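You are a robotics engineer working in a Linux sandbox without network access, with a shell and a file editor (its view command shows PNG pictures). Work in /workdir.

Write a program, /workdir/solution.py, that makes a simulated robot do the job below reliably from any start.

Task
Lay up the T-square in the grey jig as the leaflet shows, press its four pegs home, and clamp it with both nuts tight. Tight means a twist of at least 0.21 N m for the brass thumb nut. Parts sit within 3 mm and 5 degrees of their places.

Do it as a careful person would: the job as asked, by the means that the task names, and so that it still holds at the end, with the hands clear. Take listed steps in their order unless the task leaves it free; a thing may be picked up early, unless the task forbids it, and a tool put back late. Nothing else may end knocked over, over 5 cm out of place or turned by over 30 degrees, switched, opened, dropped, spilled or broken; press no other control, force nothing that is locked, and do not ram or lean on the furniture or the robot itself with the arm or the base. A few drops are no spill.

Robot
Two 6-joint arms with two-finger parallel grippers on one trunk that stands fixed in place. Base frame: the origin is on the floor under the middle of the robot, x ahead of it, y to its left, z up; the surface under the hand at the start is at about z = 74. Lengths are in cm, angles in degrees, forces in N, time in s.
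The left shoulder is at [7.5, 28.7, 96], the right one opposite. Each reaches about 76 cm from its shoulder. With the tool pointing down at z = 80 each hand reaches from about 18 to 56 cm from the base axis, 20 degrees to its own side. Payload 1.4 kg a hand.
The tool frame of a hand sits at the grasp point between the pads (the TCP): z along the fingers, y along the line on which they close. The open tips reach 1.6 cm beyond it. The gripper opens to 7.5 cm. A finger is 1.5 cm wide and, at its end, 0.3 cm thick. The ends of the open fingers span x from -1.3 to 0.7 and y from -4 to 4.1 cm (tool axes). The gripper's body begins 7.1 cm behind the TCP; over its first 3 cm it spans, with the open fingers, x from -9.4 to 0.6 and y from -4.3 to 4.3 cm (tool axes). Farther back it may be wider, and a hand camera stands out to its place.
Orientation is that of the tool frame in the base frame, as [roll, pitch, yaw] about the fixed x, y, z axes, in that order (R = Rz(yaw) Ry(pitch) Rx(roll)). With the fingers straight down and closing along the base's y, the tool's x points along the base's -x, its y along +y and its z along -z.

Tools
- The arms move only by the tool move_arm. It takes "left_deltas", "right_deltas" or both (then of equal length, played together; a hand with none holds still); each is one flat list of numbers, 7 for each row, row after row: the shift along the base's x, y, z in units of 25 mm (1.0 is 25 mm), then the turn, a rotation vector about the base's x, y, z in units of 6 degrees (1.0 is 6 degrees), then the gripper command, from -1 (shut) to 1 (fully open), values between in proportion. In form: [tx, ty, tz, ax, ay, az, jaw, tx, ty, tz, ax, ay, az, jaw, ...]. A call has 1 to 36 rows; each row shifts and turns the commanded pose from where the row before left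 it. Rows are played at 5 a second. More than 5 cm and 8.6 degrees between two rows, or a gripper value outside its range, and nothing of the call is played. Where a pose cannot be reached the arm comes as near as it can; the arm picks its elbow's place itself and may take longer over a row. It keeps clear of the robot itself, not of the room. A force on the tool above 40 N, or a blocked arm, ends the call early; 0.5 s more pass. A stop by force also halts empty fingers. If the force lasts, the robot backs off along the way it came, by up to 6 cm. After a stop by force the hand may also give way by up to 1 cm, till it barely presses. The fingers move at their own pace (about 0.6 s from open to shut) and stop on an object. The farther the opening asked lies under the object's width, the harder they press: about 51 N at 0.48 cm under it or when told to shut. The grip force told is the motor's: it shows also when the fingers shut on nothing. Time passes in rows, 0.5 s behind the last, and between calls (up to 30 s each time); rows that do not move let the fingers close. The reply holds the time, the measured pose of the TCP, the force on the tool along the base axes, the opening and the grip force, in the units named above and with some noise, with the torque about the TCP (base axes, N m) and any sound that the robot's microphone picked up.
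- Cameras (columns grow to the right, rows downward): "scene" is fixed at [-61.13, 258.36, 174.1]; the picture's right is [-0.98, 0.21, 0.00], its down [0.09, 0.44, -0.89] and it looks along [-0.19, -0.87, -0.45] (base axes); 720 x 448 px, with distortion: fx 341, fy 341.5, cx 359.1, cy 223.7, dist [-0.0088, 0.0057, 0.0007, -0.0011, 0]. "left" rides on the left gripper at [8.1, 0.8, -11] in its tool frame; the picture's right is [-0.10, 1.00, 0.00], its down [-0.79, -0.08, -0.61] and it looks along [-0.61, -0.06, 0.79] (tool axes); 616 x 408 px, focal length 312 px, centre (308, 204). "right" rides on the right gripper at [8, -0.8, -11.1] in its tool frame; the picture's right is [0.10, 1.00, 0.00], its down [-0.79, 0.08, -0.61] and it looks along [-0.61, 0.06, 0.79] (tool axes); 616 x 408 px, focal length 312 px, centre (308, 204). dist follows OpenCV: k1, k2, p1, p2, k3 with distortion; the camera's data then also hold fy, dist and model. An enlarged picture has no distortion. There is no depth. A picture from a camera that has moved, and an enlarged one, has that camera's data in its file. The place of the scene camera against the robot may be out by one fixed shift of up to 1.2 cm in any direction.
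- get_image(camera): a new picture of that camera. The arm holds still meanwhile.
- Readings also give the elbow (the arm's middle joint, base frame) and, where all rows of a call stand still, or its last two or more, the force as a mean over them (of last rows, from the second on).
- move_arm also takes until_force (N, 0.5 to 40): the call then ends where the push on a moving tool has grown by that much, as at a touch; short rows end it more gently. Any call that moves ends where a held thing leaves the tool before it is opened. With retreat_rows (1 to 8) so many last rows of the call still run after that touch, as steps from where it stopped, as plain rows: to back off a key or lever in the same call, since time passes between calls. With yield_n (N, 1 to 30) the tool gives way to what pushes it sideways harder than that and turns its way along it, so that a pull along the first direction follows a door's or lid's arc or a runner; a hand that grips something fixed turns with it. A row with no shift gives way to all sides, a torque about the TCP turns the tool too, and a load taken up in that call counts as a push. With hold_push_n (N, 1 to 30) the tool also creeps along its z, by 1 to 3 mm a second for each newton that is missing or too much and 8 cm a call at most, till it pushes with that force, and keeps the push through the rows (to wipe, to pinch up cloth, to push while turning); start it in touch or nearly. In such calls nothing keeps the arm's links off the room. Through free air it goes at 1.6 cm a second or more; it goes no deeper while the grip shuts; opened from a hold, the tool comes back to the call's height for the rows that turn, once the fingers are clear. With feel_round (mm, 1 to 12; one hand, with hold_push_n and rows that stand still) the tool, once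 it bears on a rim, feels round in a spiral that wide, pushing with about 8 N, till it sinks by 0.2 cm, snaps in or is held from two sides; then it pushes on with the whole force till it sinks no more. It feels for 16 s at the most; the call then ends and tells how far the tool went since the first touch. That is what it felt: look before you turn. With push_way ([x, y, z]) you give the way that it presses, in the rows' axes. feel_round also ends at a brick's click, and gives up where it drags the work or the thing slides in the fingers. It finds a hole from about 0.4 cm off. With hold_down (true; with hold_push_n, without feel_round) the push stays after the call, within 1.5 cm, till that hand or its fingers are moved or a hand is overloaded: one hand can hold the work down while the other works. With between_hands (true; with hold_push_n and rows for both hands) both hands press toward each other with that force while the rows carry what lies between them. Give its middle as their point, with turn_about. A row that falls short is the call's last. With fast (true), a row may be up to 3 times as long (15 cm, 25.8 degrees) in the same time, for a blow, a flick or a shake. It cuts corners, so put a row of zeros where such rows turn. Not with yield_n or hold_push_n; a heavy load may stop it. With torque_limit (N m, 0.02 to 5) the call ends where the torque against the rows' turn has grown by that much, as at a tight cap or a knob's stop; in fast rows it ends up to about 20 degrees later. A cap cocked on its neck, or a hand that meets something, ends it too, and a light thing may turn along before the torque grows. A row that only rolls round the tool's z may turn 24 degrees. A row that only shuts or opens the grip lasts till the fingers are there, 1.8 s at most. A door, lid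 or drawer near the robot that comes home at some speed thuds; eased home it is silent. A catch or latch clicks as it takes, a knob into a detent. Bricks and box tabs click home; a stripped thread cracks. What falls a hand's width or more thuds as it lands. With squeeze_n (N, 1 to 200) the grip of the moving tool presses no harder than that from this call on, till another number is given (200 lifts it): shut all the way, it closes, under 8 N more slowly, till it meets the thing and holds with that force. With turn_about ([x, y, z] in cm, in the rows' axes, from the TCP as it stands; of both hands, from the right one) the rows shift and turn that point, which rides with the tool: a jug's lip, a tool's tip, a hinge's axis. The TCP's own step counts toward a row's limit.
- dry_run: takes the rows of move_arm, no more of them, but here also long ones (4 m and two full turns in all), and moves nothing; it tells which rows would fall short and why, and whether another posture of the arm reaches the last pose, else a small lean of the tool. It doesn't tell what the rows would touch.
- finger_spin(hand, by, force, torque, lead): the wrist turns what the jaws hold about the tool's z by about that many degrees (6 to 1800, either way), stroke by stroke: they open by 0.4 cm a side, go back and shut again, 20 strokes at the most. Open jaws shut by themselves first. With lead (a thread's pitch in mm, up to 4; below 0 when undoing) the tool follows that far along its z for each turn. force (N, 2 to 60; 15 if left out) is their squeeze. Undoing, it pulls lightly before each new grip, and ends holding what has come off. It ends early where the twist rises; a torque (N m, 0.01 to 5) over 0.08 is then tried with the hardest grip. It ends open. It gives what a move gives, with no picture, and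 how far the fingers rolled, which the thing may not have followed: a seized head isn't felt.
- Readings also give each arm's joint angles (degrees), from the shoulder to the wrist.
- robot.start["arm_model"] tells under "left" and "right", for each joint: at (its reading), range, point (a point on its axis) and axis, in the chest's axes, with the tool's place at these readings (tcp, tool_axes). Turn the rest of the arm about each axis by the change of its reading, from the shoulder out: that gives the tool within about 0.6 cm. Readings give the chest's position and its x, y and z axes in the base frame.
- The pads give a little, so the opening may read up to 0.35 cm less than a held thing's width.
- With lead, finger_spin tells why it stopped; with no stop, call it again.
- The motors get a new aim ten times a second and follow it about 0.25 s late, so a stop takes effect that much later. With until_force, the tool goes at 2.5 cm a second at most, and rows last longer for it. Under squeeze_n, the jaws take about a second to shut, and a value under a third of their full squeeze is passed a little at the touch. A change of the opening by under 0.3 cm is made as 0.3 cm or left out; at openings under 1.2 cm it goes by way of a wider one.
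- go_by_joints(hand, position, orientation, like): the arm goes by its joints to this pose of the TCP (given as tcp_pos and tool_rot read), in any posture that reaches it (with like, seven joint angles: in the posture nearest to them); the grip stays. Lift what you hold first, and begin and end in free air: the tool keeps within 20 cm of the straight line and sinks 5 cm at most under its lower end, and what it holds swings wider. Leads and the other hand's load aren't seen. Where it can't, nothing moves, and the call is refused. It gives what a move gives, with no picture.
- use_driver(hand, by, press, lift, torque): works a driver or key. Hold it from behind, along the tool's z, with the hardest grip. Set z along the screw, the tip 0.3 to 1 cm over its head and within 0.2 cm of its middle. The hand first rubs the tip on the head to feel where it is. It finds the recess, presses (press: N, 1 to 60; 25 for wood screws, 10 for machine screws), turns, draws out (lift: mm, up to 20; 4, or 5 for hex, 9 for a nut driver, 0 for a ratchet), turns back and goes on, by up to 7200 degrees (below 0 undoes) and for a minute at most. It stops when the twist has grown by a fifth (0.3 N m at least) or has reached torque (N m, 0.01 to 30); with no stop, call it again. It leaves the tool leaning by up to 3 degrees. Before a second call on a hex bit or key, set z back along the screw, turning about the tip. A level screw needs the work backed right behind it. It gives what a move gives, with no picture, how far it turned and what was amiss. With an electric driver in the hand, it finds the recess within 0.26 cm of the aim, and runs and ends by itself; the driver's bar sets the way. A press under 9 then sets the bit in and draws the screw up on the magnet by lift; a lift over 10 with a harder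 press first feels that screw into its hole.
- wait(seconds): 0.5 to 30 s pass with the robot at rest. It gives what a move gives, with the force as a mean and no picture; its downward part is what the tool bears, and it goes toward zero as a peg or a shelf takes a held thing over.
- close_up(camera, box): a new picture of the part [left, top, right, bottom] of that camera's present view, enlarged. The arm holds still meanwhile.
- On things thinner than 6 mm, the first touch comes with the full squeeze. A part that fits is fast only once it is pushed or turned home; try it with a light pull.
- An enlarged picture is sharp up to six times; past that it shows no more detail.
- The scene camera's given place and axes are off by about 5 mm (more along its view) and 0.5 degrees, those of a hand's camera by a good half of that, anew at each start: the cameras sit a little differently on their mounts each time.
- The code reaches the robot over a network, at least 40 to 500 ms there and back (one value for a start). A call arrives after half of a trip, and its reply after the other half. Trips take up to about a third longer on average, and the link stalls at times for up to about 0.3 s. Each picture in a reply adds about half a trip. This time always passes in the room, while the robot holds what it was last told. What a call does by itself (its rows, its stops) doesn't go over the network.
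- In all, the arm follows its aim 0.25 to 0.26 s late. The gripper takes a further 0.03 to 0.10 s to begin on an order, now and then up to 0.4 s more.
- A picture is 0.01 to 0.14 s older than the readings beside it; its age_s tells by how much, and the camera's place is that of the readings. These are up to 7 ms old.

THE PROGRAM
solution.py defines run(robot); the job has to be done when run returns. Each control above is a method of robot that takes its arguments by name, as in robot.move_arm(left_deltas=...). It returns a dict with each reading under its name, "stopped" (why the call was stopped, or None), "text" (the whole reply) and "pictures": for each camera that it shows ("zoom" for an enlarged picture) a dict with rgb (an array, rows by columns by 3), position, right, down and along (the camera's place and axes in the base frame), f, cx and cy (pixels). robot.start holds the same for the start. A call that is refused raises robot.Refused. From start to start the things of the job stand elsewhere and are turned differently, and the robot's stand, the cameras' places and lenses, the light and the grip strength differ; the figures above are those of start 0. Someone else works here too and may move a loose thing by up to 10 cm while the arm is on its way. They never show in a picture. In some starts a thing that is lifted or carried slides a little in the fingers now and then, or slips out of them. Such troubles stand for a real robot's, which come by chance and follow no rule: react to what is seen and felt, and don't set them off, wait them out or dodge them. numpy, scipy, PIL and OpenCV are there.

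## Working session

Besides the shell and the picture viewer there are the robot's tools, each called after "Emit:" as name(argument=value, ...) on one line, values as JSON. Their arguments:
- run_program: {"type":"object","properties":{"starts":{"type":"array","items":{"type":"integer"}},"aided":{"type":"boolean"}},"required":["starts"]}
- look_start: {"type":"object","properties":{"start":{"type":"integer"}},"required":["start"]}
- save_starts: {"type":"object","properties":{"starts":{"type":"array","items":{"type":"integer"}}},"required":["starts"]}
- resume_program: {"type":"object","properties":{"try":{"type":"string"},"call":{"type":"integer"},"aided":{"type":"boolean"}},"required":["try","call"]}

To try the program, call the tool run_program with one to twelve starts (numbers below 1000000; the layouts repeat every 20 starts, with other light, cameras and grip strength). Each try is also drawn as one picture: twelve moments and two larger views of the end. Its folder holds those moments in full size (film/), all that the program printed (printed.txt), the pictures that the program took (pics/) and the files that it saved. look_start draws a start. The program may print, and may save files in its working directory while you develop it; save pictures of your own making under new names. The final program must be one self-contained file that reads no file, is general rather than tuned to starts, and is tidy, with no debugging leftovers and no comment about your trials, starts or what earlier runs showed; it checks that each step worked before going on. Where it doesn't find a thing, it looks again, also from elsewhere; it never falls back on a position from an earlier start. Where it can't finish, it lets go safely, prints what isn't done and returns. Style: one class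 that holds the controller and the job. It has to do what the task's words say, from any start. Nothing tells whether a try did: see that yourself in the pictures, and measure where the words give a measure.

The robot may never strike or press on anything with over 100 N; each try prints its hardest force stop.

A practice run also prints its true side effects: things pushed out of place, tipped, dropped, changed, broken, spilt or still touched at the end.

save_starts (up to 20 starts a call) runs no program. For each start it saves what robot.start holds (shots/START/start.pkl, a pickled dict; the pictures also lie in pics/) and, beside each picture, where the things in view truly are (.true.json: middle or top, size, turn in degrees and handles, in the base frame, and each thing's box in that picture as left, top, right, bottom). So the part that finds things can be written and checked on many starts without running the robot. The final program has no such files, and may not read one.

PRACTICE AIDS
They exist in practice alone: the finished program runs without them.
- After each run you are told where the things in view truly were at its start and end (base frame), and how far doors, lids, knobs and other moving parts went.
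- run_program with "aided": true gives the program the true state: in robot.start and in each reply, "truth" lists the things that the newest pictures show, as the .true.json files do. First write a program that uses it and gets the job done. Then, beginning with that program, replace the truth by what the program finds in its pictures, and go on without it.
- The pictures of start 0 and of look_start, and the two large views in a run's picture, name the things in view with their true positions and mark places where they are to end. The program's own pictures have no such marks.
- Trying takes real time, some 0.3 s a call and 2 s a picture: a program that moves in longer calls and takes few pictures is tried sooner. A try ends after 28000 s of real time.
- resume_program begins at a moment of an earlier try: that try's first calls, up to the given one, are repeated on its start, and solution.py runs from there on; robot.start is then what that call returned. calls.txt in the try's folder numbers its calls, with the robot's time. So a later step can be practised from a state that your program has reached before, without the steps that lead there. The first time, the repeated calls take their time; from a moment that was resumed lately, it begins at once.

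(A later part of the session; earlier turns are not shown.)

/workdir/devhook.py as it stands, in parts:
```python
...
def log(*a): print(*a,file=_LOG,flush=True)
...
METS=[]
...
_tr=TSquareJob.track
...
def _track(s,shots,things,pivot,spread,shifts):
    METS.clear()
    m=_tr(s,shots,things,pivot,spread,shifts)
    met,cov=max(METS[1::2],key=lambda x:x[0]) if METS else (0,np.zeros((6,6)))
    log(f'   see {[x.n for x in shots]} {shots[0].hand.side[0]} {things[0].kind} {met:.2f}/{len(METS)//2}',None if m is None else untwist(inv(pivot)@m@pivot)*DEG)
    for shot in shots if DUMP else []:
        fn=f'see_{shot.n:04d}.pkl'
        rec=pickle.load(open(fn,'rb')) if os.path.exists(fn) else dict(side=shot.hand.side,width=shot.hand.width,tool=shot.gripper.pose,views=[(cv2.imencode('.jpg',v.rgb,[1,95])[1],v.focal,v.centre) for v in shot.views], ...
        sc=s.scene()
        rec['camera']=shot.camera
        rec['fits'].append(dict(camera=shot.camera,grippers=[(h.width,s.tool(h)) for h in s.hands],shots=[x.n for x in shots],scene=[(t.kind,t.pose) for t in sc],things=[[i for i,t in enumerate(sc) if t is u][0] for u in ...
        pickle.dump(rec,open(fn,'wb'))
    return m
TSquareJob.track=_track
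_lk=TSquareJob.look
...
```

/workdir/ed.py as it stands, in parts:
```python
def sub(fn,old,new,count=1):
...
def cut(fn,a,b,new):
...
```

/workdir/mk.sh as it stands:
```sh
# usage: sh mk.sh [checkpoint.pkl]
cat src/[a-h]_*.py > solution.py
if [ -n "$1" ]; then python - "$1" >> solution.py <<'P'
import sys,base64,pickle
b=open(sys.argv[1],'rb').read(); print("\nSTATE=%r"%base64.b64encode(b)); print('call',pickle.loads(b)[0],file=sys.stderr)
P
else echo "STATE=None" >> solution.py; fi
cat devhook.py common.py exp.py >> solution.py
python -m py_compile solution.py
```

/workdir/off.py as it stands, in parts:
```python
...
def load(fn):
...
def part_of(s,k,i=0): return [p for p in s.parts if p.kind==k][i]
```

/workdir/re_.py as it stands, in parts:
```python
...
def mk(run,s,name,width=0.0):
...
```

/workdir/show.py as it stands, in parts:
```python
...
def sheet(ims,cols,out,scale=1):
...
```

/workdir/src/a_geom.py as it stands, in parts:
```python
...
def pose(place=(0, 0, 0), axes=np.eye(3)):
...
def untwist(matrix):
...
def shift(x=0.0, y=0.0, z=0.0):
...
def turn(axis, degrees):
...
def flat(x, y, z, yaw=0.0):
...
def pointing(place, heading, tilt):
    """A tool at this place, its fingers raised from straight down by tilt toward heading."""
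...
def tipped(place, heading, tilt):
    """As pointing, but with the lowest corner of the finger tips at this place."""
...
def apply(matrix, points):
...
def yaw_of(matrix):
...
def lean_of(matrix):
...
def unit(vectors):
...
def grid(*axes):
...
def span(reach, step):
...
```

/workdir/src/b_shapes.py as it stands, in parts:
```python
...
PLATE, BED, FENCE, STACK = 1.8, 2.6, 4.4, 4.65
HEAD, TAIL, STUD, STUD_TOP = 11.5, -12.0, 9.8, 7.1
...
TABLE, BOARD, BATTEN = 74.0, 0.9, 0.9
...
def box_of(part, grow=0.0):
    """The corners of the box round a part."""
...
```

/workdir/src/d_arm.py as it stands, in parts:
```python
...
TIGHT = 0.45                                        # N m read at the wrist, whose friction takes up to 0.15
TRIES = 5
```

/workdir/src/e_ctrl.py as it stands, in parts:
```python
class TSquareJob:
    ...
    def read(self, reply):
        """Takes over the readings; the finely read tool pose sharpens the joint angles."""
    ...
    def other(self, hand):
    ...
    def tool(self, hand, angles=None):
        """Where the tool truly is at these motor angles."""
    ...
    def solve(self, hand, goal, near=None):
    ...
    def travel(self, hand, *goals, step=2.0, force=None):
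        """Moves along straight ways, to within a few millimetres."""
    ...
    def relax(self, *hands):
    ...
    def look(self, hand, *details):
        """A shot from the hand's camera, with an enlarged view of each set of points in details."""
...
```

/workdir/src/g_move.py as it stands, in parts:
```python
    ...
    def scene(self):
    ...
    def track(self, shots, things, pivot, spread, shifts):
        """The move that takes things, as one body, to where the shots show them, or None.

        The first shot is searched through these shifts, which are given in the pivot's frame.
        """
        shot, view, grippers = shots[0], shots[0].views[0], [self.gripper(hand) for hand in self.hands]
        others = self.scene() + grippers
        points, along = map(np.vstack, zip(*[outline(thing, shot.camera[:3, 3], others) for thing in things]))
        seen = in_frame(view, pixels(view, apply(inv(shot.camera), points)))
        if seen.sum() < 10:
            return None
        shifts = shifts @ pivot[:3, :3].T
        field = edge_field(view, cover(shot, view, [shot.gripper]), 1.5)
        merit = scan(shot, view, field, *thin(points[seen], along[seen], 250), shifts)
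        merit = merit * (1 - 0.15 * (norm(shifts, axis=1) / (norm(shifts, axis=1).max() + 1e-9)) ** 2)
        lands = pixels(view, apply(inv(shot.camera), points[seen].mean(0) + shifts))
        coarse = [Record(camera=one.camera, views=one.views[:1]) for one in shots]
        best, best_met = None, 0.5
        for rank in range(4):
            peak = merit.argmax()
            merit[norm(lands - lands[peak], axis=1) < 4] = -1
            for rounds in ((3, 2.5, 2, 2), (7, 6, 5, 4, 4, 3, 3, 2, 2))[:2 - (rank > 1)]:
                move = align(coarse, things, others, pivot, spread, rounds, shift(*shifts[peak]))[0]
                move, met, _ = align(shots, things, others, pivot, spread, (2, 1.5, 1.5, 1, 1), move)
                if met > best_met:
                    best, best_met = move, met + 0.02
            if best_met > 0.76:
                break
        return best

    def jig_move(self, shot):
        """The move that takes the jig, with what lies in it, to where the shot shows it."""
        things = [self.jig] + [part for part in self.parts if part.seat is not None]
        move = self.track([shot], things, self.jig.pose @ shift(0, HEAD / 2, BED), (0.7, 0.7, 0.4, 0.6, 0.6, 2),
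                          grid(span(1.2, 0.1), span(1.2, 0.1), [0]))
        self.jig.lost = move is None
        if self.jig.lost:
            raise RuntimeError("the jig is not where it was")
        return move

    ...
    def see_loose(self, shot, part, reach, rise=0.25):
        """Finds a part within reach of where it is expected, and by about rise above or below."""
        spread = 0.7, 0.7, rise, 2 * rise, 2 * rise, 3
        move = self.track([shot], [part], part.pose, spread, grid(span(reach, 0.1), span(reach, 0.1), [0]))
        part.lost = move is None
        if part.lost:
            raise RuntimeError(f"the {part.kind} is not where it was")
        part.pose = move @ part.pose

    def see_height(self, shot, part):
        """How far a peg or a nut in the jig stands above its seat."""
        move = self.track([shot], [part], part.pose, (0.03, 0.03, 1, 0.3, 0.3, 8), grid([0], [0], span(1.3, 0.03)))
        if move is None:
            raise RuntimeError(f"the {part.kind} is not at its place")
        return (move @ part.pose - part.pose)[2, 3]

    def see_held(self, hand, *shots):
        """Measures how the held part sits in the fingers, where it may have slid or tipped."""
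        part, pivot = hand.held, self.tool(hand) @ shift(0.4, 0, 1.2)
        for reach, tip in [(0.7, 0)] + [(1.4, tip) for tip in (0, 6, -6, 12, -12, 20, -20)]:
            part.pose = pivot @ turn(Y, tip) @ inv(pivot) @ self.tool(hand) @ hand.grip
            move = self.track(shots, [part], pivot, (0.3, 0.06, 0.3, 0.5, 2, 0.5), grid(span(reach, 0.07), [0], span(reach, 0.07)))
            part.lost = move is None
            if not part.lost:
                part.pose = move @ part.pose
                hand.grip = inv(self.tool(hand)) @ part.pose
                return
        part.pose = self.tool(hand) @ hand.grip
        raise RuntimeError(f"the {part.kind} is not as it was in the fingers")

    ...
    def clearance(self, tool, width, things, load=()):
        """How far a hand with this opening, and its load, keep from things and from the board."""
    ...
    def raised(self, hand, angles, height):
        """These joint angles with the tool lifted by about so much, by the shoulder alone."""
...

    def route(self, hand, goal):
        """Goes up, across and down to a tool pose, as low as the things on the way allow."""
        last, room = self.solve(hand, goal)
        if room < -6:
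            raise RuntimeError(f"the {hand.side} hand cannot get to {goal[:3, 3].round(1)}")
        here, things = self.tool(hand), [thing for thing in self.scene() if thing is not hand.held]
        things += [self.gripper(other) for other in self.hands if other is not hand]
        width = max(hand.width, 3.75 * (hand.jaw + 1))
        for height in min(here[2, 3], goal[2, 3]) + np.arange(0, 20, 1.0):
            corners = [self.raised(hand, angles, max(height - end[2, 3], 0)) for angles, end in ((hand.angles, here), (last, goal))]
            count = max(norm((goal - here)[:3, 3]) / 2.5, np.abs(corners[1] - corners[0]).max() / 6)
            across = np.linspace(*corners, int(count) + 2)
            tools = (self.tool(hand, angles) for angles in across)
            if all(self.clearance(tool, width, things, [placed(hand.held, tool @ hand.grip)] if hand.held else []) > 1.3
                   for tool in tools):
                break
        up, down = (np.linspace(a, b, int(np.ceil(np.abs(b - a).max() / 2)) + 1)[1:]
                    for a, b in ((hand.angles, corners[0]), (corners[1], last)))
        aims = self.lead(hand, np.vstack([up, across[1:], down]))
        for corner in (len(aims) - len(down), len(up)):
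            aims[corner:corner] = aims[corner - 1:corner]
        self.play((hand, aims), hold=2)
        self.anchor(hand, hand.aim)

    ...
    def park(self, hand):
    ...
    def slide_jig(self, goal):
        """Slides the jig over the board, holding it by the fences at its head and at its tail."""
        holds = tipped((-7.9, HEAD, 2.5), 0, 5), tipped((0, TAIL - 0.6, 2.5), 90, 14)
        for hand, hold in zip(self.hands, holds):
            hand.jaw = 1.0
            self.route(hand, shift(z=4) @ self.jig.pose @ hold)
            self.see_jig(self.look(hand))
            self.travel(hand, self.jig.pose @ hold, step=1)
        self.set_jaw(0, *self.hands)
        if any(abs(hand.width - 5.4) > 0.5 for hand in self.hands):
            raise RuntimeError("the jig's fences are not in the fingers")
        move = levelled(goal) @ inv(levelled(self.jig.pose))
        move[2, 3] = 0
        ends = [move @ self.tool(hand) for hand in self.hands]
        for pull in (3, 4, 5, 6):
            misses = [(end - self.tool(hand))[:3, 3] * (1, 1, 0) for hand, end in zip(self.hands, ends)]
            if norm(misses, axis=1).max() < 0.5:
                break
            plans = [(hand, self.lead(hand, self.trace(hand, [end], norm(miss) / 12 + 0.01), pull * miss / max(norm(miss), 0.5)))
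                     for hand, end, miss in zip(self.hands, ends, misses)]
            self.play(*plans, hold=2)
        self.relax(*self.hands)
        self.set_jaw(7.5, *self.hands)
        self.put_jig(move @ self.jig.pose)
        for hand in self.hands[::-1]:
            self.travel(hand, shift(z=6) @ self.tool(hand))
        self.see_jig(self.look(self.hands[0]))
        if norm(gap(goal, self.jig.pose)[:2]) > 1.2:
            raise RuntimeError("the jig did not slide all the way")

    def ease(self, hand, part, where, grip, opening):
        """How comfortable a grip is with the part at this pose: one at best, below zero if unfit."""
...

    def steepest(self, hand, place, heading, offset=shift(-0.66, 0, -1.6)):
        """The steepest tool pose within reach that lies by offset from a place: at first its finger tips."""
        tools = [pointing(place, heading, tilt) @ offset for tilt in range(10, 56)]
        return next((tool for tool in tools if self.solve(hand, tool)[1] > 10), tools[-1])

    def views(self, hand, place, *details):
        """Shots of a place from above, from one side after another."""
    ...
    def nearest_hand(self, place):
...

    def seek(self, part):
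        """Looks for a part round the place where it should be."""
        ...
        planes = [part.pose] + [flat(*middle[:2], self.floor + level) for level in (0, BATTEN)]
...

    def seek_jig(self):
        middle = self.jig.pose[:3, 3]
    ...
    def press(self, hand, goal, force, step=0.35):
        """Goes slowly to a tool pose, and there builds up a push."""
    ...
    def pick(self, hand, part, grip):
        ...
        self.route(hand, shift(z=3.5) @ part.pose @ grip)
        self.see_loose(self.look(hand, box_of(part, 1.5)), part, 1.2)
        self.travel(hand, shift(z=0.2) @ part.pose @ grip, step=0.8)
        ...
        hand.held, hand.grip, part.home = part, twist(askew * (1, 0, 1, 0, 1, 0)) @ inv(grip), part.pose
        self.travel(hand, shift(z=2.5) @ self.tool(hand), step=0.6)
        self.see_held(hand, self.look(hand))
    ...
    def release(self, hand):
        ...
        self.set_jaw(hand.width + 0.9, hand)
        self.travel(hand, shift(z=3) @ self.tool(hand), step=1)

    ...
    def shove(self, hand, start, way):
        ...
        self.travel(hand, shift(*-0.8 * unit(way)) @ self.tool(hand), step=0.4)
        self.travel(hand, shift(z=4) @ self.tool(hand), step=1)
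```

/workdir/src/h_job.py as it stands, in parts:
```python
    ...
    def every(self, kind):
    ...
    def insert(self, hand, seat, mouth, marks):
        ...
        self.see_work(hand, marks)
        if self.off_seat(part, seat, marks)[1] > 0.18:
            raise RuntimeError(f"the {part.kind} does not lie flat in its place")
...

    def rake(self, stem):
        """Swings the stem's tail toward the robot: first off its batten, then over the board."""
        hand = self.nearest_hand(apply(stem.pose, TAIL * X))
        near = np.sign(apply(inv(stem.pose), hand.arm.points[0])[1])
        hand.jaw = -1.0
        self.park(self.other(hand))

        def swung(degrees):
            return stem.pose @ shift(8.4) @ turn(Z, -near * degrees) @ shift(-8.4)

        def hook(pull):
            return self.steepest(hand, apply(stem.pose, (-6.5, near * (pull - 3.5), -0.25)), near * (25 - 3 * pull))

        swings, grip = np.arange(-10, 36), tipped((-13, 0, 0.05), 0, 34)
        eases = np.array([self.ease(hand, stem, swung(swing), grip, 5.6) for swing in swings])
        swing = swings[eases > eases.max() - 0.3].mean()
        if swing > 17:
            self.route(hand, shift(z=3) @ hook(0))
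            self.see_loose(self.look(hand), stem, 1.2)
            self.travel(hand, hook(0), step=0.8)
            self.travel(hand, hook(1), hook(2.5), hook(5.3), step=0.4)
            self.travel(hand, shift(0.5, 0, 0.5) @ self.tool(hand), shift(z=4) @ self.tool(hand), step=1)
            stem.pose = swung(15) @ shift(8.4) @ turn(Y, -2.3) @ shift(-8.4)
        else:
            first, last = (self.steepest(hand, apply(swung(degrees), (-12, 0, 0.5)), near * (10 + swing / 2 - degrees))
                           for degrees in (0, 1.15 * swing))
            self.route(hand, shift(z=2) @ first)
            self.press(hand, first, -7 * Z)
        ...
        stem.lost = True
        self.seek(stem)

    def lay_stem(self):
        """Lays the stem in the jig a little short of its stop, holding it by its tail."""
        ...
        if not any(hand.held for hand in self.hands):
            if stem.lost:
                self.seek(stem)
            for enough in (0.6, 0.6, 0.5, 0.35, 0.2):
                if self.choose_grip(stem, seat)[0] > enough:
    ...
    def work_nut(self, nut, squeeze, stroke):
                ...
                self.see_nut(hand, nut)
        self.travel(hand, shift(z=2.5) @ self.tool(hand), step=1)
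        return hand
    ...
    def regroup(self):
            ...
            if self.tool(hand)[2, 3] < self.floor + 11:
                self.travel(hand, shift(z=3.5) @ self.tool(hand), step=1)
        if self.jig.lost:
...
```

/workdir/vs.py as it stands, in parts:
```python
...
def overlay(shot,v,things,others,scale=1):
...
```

```bash
cd /workdir && cut -c1-220 runs/049_start28/log.txt; python -c "
import pickle
d=pickle.load(open('shots/0/start.pkl','rb')) if 0 else None
import glob
f=glob.glob('shots/*/start.pkl')[0]; d=pickle.load(open(f,'rb')); m=d['arm_model']['right']
for k in m: print(k,m[k])
"
```

```text
    aims [[28.3, 43.9, 74.6, 53.0, 91.1, 24.2], [11.5, 25.9, 89.0, 58.9, 88.9, 11.7], [-2.5, 10.8, 100.9, 63.8, 87.1, 1.2]]
    play 96 [ -1.99  11.62 100.7   63.09  87.61   1.71] [35.1  29.86 92.22] 5 [2.  0.  0.2] [0.4, 11.6, 0.0, 100.5, 60.2, 88.4, -1.1]
    anchor from [ -1.99  11.62 100.7   63.09  87.61   1.71] [0.4, 11.6, 0.0, 100.5, 60.2, 88.4, -1.1]
    anchor 97 [ -2.08  11.48 100.8   63.09  87.62   1.76]
    aims [[1.4, 16.7, 95.5, 57.1, 87.1, -2.2], [7.4, 52.5, 58.5, 34.6, 81.3, -7.1], [12.1, 80.3, 29.7, 17.2, 76.9, -11.0]]
    play 98 [ 11.7   77.91  33.09  16.69  77.53 -10.41] [ 73.07 -14.61  77.92] 50 [-5.3 -0.8  0.5] [11.7, 77.9, 0.0, 33.1, 16.7, 77.5, -10.4]
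    anchor from [ 11.7   77.91  33.09  16.69  77.53 -10.41] [11.7, 77.9, 0.0, 33.1, 16.7, 77.5, -10.4]
    anchor 99 [ 11.7   78.36  31.69  16.1   77.5  -10.42]
   see [100] r stem 0.74/2 [ 0.52 -1.16  0.11 -0.55 -0.42  0.36]
    aims [[11.8, 81.0, 33.2, 12.9, 76.7, -9.6], [11.8, 82.9, 33.3, 9.3, 76.4, -9.2], [11.8, 84.1, 31.5, 7.6, 76.3, -9.0]]
    play 101 [11.72 83.84 30.32  8.71 77.11 -9.5 ] [ 74.85 -14.05  75.27] 55 [ 1.9 -0.7  0. ] [11.7, 83.8, 0.0, 30.3, 8.7, 77.1, -9.5]
    aims [[12.3, 81.4, 31.3, 11.3, 78.6, -8.5], [14.3, 78.4, 32.5, 20.1, 85.8, -3.7], [16.3, 80.4, 29.5, 29.4, 92.6, 4.0]]
    play 102 [15.79 78.51 29.71 27.91 91.91  3.48] [ 69.85 -13.85  76.6 ] 41 [-4.  -1.3  2.7] [15.8, 78.5, 0.0, 29.7, 27.9, 91.9, 3.5]
    aims [[15.3, 85.7, 16.8, 35.6, 91.2, 2.8], [15.9, 78.6, 21.8, 36.0, 92.0, 3.6], [15.9, 76.2, 22.6, 37.5, 92.1, 3.6]]
    play 103 [15.71 76.11 26.63 37.22 91.9   3.42] [ 68.22 -14.37  79.27] 37 [-9.4 -4.3 -1.5] [15.7, 76.1, 0.0, 26.6, 37.2, 91.9, 3.4]
    aims [[16.9, 72.0, 28.1, 42.4, 90.7, 2.1], [19.5, 64.8, 29.7, 54.8, 89.0, -0.2], [21.3, 60.0, 30.8, 63.0, 87.8, -1.7]]
    play 104 [20.9  60.21 32.4  60.69 88.5  -1.18] [ 57.93 -11.2   88.5 ] 23 [2.9 1.1 1.1] [20.9, 60.2, 0.0, 32.4, 60.7, 88.5, -1.2]
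    anchor from [20.9  60.21 32.4  60.69 88.5  -1.18] [20.9, 60.2, 0.0, 32.4, 60.7, 88.5, -1.2]
    anchor 105 [20.94 59.87 33.36 61.27 88.57 -1.17]
    anchor from [ -2.29  11.39 100.87  63.17  87.57   1.7 ] [20.9, 59.9, 0.0, 33.4, 61.3, 88.6, -1.2]
    anchor 108 [ -2.24  11.4  100.89  63.11  87.62   1.72]
    anchor from [20.97 59.87 33.2  61.43 88.51 -1.2 ] [21.0, 59.9, 0.0, 33.2, 61.4, 88.5, -1.2]
    anchor 109 [20.91 60.02 32.9  61.6  88.62 -1.13]
at [-38.04, 4.81, 0.0, 102.55, 72.52, 90.2, -37.45]
range [[-148.0, 173.0], [-88.0, 118.0], [0.0, 0.0], [2.0, 175.0], [-88.0, 88.0], [2.0, 178.0], [-118.0, 118.0]]
point [[6.0, -30.0, -4.09], [7.58, -31.23, 0.0], [7.58, -31.23, 0.0], [9.32, -32.59, 26.31], [29.15, -48.11, 24.73], [32.27, -50.55, 17.33], [29.16, -48.13, 13.8]]
axis [[0.0, 0.0, 1.0], [0.6162, 0.7876, 0.0], [0.0, 0.0, 0.0], [0.6162, 0.7876, 0.0], [0.6162, 0.7876, 0.0], [-0.7876, 0.6162, -0.0023], [-0.0004, -0.0042, -1.0]]
slides [False, False, False, False, False, False, False]
tcp [24.75, -48.14, 0.7]
tool_axes [[-0.9999, 0.0103, 0.0004], [0.0103, 0.9999, -0.0042], [-0.0004, -0.0042, -1.0]]
```

```bash
cd /workdir; grep -l "rake" runs/*/solution.py | head -30
```

```text
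runs/015_start7/solution.py
runs/016_start7/solution.py
runs/017_start7/solution.py
runs/018_start7/solution.py
runs/019_start7/solution.py
runs/020_start7/solution.py
runs/021_start7/solution.py
runs/022_start7/solution.py
runs/048_start21/solution.py
runs/048_start22/solution.py
runs/048_start23/solution.py
runs/048_start28/solution.py
runs/049_start28/solution.py
```

```bash
cd /workdir && cat ed.py && cp -r src src_ctx6a
python - <<'E'
from ed import *
# rise
sub(G,'''    def route(self, hand, goal):''','''    def rise(self, hand, height, step=1.0):
        """Lifts the tool straight up or, near the limits of the joints, by the shoulder alone."""
        goal = shift(z=height) @ self.tool(hand)
        if self.solve(hand, goal, hand.angles)[1] > 8:
            return self.travel(hand, goal, step=step)
        path = np.linspace(hand.angles, self.raised(hand, hand.angles, height), int(height / step) + 2)
        self.play((hand, self.lead(hand, path[1:])), hold=2)

    def route(self, hand, goal):''')
sub(G,'self.travel(hand, shift(z=6) @ self.tool(hand))','self.rise(hand, 6, 2)')
sub(G,'self.travel(hand, shift(z=2.5) @ self.tool(hand), step=0.6)','self.rise(hand, 2.5, 0.6)')
sub(G,'self.travel(hand, shift(z=3) @ self.tool(hand), step=1)','self.rise(hand, 3)')
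sub(G,'self.travel(hand, shift(z=4) @ self.tool(hand), step=1)','self.rise(hand, 4)')
sub(H,'self.travel(hand, shift(z=2.5) @ self.tool(hand), step=1)','self.rise(hand, 2.5)')
sub(H,'self.travel(hand, shift(z=3.5) @ self.tool(hand), step=1)','self.rise(hand, 3.5)')
sub(H,'[1] > 0.18:','[1] > 0.32:')
cut(H,'    def rake(self, stem):','    def lay_stem(self):','''    def rake(self, stem):
        """Swings the stem's tail toward the robot, dragging it along under the shut finger tips."""
        hand = self.nearest_hand(apply(stem.pose, TAIL * X))
        near = np.sign(apply(inv(stem.pose), hand.arm.points[0])[1])
        hand.jaw = -1.0
        self.park(self.other(hand))

        def swung(degrees):
            return stem.pose @ shift(8.4) @ turn(Z, -near * degrees) @ shift(-8.4)

        swings, grip = np.arange(-10, 36), tipped((-13, 0, 0.05), 0, 34)
        eases = np.array([self.ease(hand, stem, swung(swing), grip, 5.6) for swing in swings])
        swing = swings[eases > eases.max() - 0.3].mean()
        tips = [apply(swung(degrees), (-6.5, -0.6 * near, 0.5)) for degrees in (0, swing + 2 * np.sign(swing))]
        tips[1][2] = self.floor + 0.8
        first, last = (self.steepest(hand, tip, near * (10 + side * swing / 2), room=room)
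                       for tip, side, room in zip(tips, (1, -1), (13, 19)))
        self.route(hand, shift(z=2) @ first)
        self.press(hand, first, -7 * Z)
        path = np.linspace(*[self.solve(hand, tool, hand.angles)[0] for tool in (first, last)], 16)
        self.play((hand, self.lead(hand, path[1:], 2 * unit(tips[1] - tips[0]) - 7 * Z)), hold=2)
        self.relax(hand)
        self.rise(hand, 3)
        stem.pose, stem.lost = swung(swing), True
        self.seek(stem)

''')
sub(H,'''            if stem.lost:
                self.seek(stem)
            for enough''','''            self.seek(stem)
            for enough''')
sub(G,'''    def steepest(self, hand, place, heading, offset=shift(-0.66, 0, -1.6)):
        """The steepest tool pose within reach that lies by offset from a place: at first its finger tips."""
        tools = [pointing(place, heading, tilt) @ offset for tilt in range(10, 56)]
        return next((tool for tool in tools if self.solve(hand, tool)[1] > 10), tools[-1])''','''    def steepest(self, hand, place, heading, offset=shift(-0.66, 0, -1.6), room=10):
        """The steepest tool pose, by offset from a place, that leaves the joints so many degrees of room."""
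        tools = [pointing(place, heading, tilt) @ offset for tilt in range(10, 56)]
        return next((tool for tool in tools if self.solve(hand, tool)[1] > room), tools[-1])''')
# track returns met and move
sub(G,'''        """The move that takes things, as one body, to where the shots show them, or None.

''','''        """The share of their edges that is met, and the move that takes things to where the shots show them.

''')
sub(G,'''        if seen.sum() < 10:
            return None''','''        if seen.sum() < 10:
            return 0, np.eye(4)''')
sub(G,'best, best_met = None, 0.5','best = 0, np.eye(4)')
sub(G,'''                if met > best_met:
                    best, best_met = move, met + 0.02
            if best_met > 0.76:''','''                if met > best[0] + 0.02:
                    best = met, move
            if best[0] > 0.74:''')
sub(G,'''        move = self.track([shot], things, self.jig.pose @ shift(0, HEAD / 2, BED), (0.7, 0.7, 0.4, 0.6, 0.6, 2),
                          grid(span(1.2, 0.1), span(1.2, 0.1), [0]))
        self.jig.lost = move is None''','''        met, move = self.track([shot], things, self.jig.pose @ shift(0, HEAD / 2, BED), (0.7, 0.7, 0.4, 0.6, 0.6, 2),
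                               grid(span(1.2, 0.1), span(1.2, 0.1), [0]))
        self.jig.lost = met < 0.5''')
sub(G,'''        move = self.track([shot], [part], part.pose, spread, grid(span(reach, 0.1), span(reach, 0.1), [0]))
        part.lost = move is None''','''        met, move = self.track([shot], [part], part.pose, spread, grid(span(reach, 0.1), span(reach, 0.1), [0]))
        part.lost = met < SEEN''')
sub(G,'''        move = self.track([shot], [part], part.pose, (0.03, 0.03, 1, 0.3, 0.3, 8), grid([0], [0], span(1.3, 0.03)))
        if move is None:''','''        met, move = self.track([shot], [part], part.pose, (0.03, 0.03, 1, 0.3, 0.3, 8), grid([0], [0], span(1.3, 0.03)))
        if met < 0.5:''')
sub(G,'''            move = self.track(shots, [part], pivot, (0.3, 0.06, 0.3, 0.5, 2, 0.5), grid(span(reach, 0.07), [0], span(reach, 0.07)))
            part.lost = move is None''','''            met, move = self.track(shots, [part], pivot, (0.3, 0.06, 0.3, 0.5, 2, 0.5),
                                   grid(span(reach, 0.07), [0], span(reach, 0.07)))
            part.lost = met < SEEN''')
sub(D,'TRIES = 5','SEEN = 0.56                                         # share of a part\'s edges that a picture must show\nTRIES = 5')
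sub(G,'self.see_loose(self.look(hand, box_of(part, 1.5)), part, 1.2)','self.see_loose(self.look(hand, box_of(part, 1.5)), part, 1.8)')
cut(G,'    def seek(self, part):','    def seek_jig(self):','''    def see_lying(self, shot, part, roughs):
        """The best fit of a part near these rough poses, lying flat or propped up at a side or an end."""
        tip, best = np.degrees(BATTEN / part.size[0]), (0, None)
        for roll, pitch in (0, 0), (0, tip), (0, -tip), (15, 0), (-15, 0):
            for rough in roughs:
                part.pose = rough @ turn(X, roll) @ turn(Y, pitch)
                met, move = self.track([shot], [part], part.pose, (1, 1, 0.3, 0.6 + abs(roll) / 5, 0.6 + abs(pitch), 3),
                                       grid(span(1.2, 0.15), span(1.2, 0.15), [0]))
                if met > best[0] + 0.03:
                    best = met, move @ part.pose
            if best[0] > 0.8:
                break
        return best

    def seek(self, part):
        """Looks for a part round the place where it should be."""
        others, shots, expected = [thing for thing in self.scene() if thing is not part], [], part.pose
        planes = [flat(*expected[:2, 3], self.floor + level) for level in (0, BATTEN)]
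        planes += [expected] * (1 < lean_of(expected) < 20 and expected[2, 3] < self.floor + BATTEN)
        area = np.outer((1, 1), (-1, 1)) * (12 + part.size[0] / 2)
        for shot in self.views(self.nearest_hand(expected[:3, 3]), expected[:3, 3]):
            shots.append(shot)
            finds = sorted((search(shots, others, part, plane, area, 1)[0] for plane in planes), key=lambda one: -one[0])
            met, where = self.see_lying(shot, part, [where for merit, where in finds if merit > finds[0][0] - 0.1])
            part.lost = met < 0.68 or finds[0][0] < 0.45
            part.pose = expected if part.lost else where
            if not part.lost:
                return
        raise RuntimeError(f"the {part.kind} was not found")

''')
s=open('devhook.py').read()
s=s.replace('''    m=_tr(s,shots,things,pivot,spread,shifts)
    met,cov=max(METS[1::2],key=lambda x:x[0]) if METS else (0,np.zeros((6,6)))
''','''    met,m=_tr(s,shots,things,pivot,spread,shifts)
''').replace("    return m\nTSquareJob.track","    return met,m\nTSquareJob.track")
s+='''
_se=search
def search(shots,screens,thing,plane,area,count):
    r=_se(shots,screens,thing,plane,area,count); log('   search',thing.kind,[(round(float(m),2),w[:3,3].round(1).tolist(),round(yaw_of(w))) for m,w in r]); return r
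_sp=search_pegs
def search_pegs(*a):
    r=_sp(*a); log('   search pegs',[(round(float(m),2),w[:3,3].round(1).tolist()) for m,w in r]); return r
'''
open('devhook.py','w').write(s)
E
cat > t23.py <<'E'
from re_ import *
run='048_start22'; s=load(f'runs/{run}/ck_04.pkl'); stem=part_of(s,'stem')
shots=[mk(run,s,n) for n in ('147_right','151_right','154_right')]
s.views=lambda h,p: iter(shots)
_t=s.track
def tr(*a):
    r=_t(*a); print('  ',round(r[0],2),(r[1]@a[1][0].pose)[:3,3],untwist(r[1]@a[1][0].pose@turn(Z,-90))[3:]*57.3); return r
s.track=tr
s.hands[1].angles=shots[0].angles
t=time.time(); s.seek(stem); print(stem.pose[:3,3],yaw_of(stem.pose),lean_of(stem.pose),time.time()-t)
sheet([overlay(sh,sh.views[0],[stem],[sh.gripper]) for sh in shots],2,'v/a.png',1)
s=load(f'runs/{run}/ck_03.pkl'); stem=part_of(s,'stem'); stem.pose=shift(1.4)@stem.pose
s.park=s.seek=s.relax=s.rise=s.press=lambda *a:None
def route(h,g): h.angles=s.solve(h,g)[0]; print('route',h.angles)
s.route=route
def play(p,**k):
    h,aims=p; print(np.array(aims)[::3])
s.play=play
_l=s.lead
def lead(h,path,f):
    for a in path[::2]:
        t=s.tool(h,a); print(a,apply(t,[.66,0,1.6]),round(180-lean_of(t)),round(s.clearance(t,0,[s.jig]+s.every('filler')+s.every('peg')),2), apply(t,[9,0,-11.3])[2])
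    return _l(h,path,f)
s.lead=lead
s.rake(stem)
E
python t23.py
```

```text
def sub(fn,old,new,count=1):
    fn='/workdir/'+fn; s=open(fn).read(); assert old in s,(fn,old); open(fn,'w').write(s.replace(old,new,count))
def cut(fn,a,b,new):
    fn='/workdir/'+fn; s=open(fn).read(); i=s.index(a); j=s.index(b,i) if b else len(s); open(fn,'w').write(s[:i]+new+s[j:])
A,B,C,D,E,F,G,H=('src/'+n+'.py' for n in 'a_geom b_shapes c_vision d_arm e_ctrl f_survey g_move h_job'.split())Traceback (most recent call last):
  File "/workdir/t23.py", line 10, in <module>
    t=time.time(); s.seek(stem); print(stem.pose[:3,3],yaw_of(stem.pose),lean_of(stem.pose),time.time()-t)
                   ~~~~~~^^^^^^
  File "all", line 1161, in seek
TypeError: can't multiply sequence by non-int of type 'numpy.bool'
```

```bash
cd /workdir && python - <<'E'
from ed import *
sub(G,'''        planes += [expected] * (1 < lean_of(expected) < 20 and expected[2, 3] < self.floor + BATTEN)
''','''        if 1 < lean_of(expected) < 20 and expected[2, 3] < self.floor + BATTEN:
            planes.append(expected)
''')
E
python t23.py
```

```text
   0.47 [69.72 -9.37 75.8 ] [-0.13 -0.21 -2.76]
   0.36 [79.   -3.   74.65] [  0.1   -0.12 176.71]
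   0.48 [69.12 -9.03 76.52] [-5.89 -1.05 -7.97]
   0.35 [78.92 -2.56 74.73] [  0.18  -4.03 179.93]
   0.46 [69.79 -9.57 75.71] [ 1.98 -0.13 -0.85]
   0.31 [78.09 -2.55 74.51] [  0.    4.1 177.6]
   0.59 [69.78 -9.33 76.24] [ -0.52 -13.88  -2.86]
   0.59 [79.98 -2.83 74.97] [-35.42  -1.09 174.41]
   0.66 [69.91 -9.33 76.25] [ -0.84 -21.51  -2.78]
   0.45 [78.22 -3.67 74.81] [ 19.22   0.77 174.15]
   0.35 [69.29 -9.58 76.17] [-0.14 -0.35  1.57]
   0.37 [ 70.1  -18.74  74.79] [ -0.08   0.33 176.68]
   0.34 [69.67 -9.51 75.98] [-0.27 -0.14  2.04]
   0.33 [ 69.72 -18.69  74.93] [ -0.46  -1.16 176.19]
   0.43 [69.53 -9.55 75.62] [ 2.72 -0.06  0.48]
   0.4 [ 70.29 -18.26  74.67] [  0.24   5.11 172.92]
   0.62 [69.77 -9.45 76.07] [ -0.01 -17.83  -2.56]
   0.51 [ 70.32 -18.08  75.44] [-37.2    2.77 172.5 ]
   0.64 [69.74 -9.55 76.13] [  0.87 -20.33  -1.71]
   0.6 [ 69.68 -19.83  74.73] [ 16.55  -1.19 177.07]
   0.44 [ 68.91 -19.4   76.65] [ -2.62  -0.29 177.3 ]
   0.49 [ 68.57 -19.86  77.07] [ -2.1    0.02 177.15]
   0.43 [ 69.21 -20.04  76.16] [   2.62    7.1  -179.62]
   0.49 [ 68.66 -20.14  76.92] [ -2.33  -2.46 178.25]
   0.44 [ 68.97 -19.75  76.52] [ -2.48  -2.99 178.44]
   0.48 [ 68.56 -19.9   77.07] [ -1.92  -0.09 177.15]
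   0.64 [ 70.34 -17.35  75.43] [-31.57   1.72 174.04]
   0.65 [ 69.43 -18.27  76.33] [-34.1    2.97 172.82]
   0.48 [ 70.25 -17.87  75.53] [-18.77   0.13 176.82]
   0.54 [ 69.09 -19.26  76.69] [-14.64   0.45 176.94]Traceback (most recent call last):
  File "/workdir/t23.py", line 10, in <module>
    t=time.time(); s.seek(stem); print(stem.pose[:3,3],yaw_of(stem.pose),lean_of(stem.pose),time.time()-t)
                   ~~~~~~^^^^^^
  File "all", line 1172, in seek
RuntimeError: the stem was not found
```

View /workdir/v/a.png

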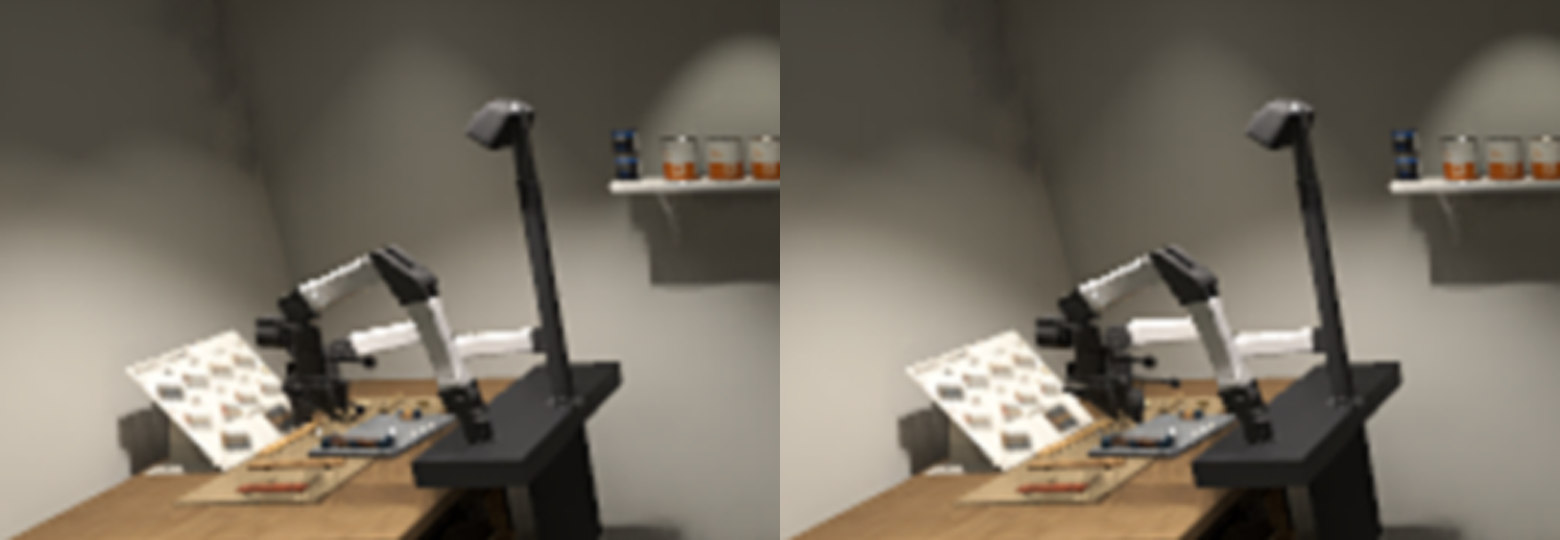

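```bash
cd /workdir && python - <<'E'
from ed import *
sub(G,'(15, 0), (-15, 0):','(25, 0), (-25, 0):')
E
python t23.py
```

```text
   0.47 [69.72 -9.37 75.8 ] [-0.13 -0.21 -2.76]
   0.36 [79.   -3.   74.65] [  0.1   -0.12 176.71]
   0.48 [69.12 -9.03 76.52] [-5.89 -1.05 -7.97]
   0.35 [78.92 -2.56 74.73] [  0.18  -4.03 179.93]
   0.46 [69.79 -9.57 75.71] [ 1.98 -0.13 -0.85]
   0.31 [78.09 -2.55 74.51] [  0.    4.1 177.6]
   0.45 [69.55 -9.42 75.51] [ 0.29 10.84 -2.79]
   0.36 [79.56 -2.56 75.19] [-41.83  -1.7  173.79]
   0.68 [70.01 -9.36 76.2 ] [ -0.55 -26.08  -2.76]
   0.44 [78.03 -2.75 74.83] [ 25.05   2.14 171.44]
[70.01 -9.36 76.2 ] 87.19086206997103 26.077846501152937 4.390750408172607
route [11.69 76.45 34.25 20.61 78.09 -2.75]
[12.19 77.97 35.31 19.15 79.55 -0.87] [ 72.12 -15.92  76.16] 47 1.3 78.94521651452615
[13.18 77.41 35.55 21.71 82.48  2.88] [ 71.13 -15.53  75.92] 44 1.47 79.39608827045602
[14.17 76.84 35.8  24.28 85.41  6.64] [ 70.13 -15.18  75.74] 42 1.43 79.87114594407386
[15.15 76.28 36.04 26.84 88.33 10.39] [ 69.12 -14.87  75.62] 39 1.31 80.35835709267575
[16.14 75.72 36.28 29.4  91.26 14.15] [ 68.1  -14.58  75.56] 37 1.24 80.84645540858658
[17.13 75.15 36.52 31.96 94.19 17.9 ] [ 67.08 -14.34  75.55] 35 1.24 81.32518897277662
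[18.12 74.59 36.76 34.52 97.11 21.65] [ 66.07 -14.13  75.6 ] 33 1.29 81.78553632086302
[ 19.11  74.03  37.    37.08 100.04  25.41] [ 65.06 -13.96  75.7 ] 32 1.4 82.21988572288465
[[12.97 83.33 38.54 25.18 79.86 -0.03]
 [14.46 78.84 38.85 30.79 84.06  5.53]
 [15.94 77.95 39.15 34.2  88.22 11.11]
 [17.43 77.06 39.46 37.58 92.36 16.71]
 [18.91 76.16 39.76 40.94 96.48 22.33]]
```

View /workdir/v/a.png

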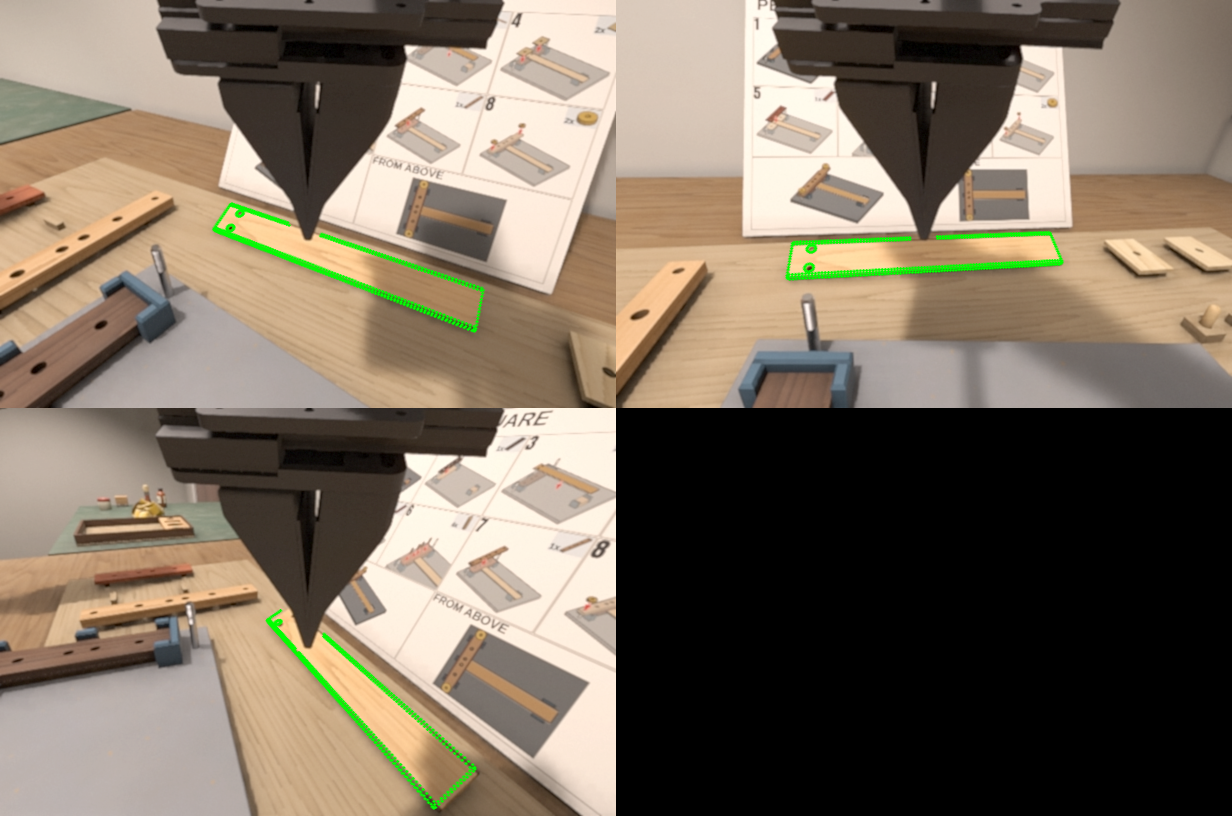

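```bash
cd /workdir && python - <<'E'
from ed import *
cut(G,'    def seek(self, part):','    def seek_jig(self):','''    def seek(self, part):
        """Looks for a part round the place where it should be, until one look is sure or two agree."""
        others, expected, shots, guesses = [thing for thing in self.scene() if thing is not part], part.pose, [], []
        planes = [flat(*expected[:2, 3], self.floor + level) for level in (0, BATTEN)]
        if 1 < lean_of(expected) < 20 and expected[2, 3] < self.floor + BATTEN:
            planes.append(expected)
        area = np.outer((1, 1), (-1, 1)) * (12 + part.size[0] / 2)
        for shot in self.views(self.nearest_hand(expected[:3, 3]), expected[:3, 3]):
            shots.append(shot)
            finds = sorted((search(shots, others, part, plane, area, 1)[0] for plane in planes), key=lambda one: -one[0])
            met, where = self.see_lying(shot, part, [where for merit, where in finds if merit > finds[0][0] - 0.1])
            agreed = met > SEEN and any(norm((where - guess)[:3, 3]) < 1 for guess in guesses)
            part.lost = finds[0][0] < 0.45 or not (met > 0.76 or agreed)
            part.pose = expected if part.lost else where
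            if not part.lost:
                return
            guesses += [where] * int(met > SEEN)
        raise RuntimeError(f"the {part.kind} was not found")

''')
sub(G,'tip, best = np.degrees(BATTEN / part.size[0]), (0, None)','tip, best = np.degrees(BATTEN / part.size[0]), (0, roughs[0])')
sub(H,'''            return stem.pose @ shift(8.4) @ turn(Z, -near * degrees) @ shift(-8.4)''','''            return flat(*stem.pose[:2, 3], self.floor, yaw_of(stem.pose)) @ shift(8.4) @ turn(Z, -near * degrees) @ shift(-8.4)''')
sub(H,'''        tips = [apply(swung(degrees), (-6.5, -0.6 * near, 0.5)) for degrees in (0, swing + 2 * np.sign(swing))]
        tips[1][2] = self.floor + 0.8
''','''        tips = apply(stem.pose, (-6.5, -0.6 * near, 0.5)), apply(swung(swing + 2 * np.sign(swing)), (-6.5, -0.6 * near, 0.8))
''')
sub(H,'''        stem.pose, stem.lost = swung(swing), True
''','''        stem.pose = swung(swing) @ shift(-14) @ turn(Y, -2.3) @ shift(14)
''')
E
python t23.py | tail -22 | head -12; sed 's/^STOP=99/STOP=7/' exp_full.py > exp.py; sh mk.sh
```

```text
   0.33 [ 69.72 -18.69  74.93] [ -0.46  -1.16 176.19]
   0.43 [69.53 -9.55 75.62] [ 2.72 -0.06  0.48]
   0.4 [ 70.29 -18.26  74.67] [  0.24   5.11 172.92]
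   0.8 [70.12 -9.31 74.98] [-1.14  6.14 -4.76]
   0.52 [ 70.42 -18.11  75.4 ] [-41.32   3.21 171.42]
   0.62 [69.72 -9.6  76.16] [  1.1  -26.49  -1.01]
   0.57 [ 69.53 -19.76  74.7 ] [ 22.52  -2.09 177.23]
[70.12 -9.31 74.98] 85.23506810699716 6.238647234416732 8.775779724121094
route [11.78 76.29 34.59 20.35 78.52 -2.34]
[12.26 77.75 35.8  18.75 79.95 -0.54] [ 72.13 -15.93  76.17] 47 1.29 78.93403989631102
[13.22 77.06 36.35 20.99 82.82  3.06] [ 71.18 -15.57  75.95] 44 1.44 79.35818932355726
[14.18 76.36 36.91 23.24 85.69  6.66] [ 70.21 -15.24  75.78] 42 1.47 79.80203357854572
```

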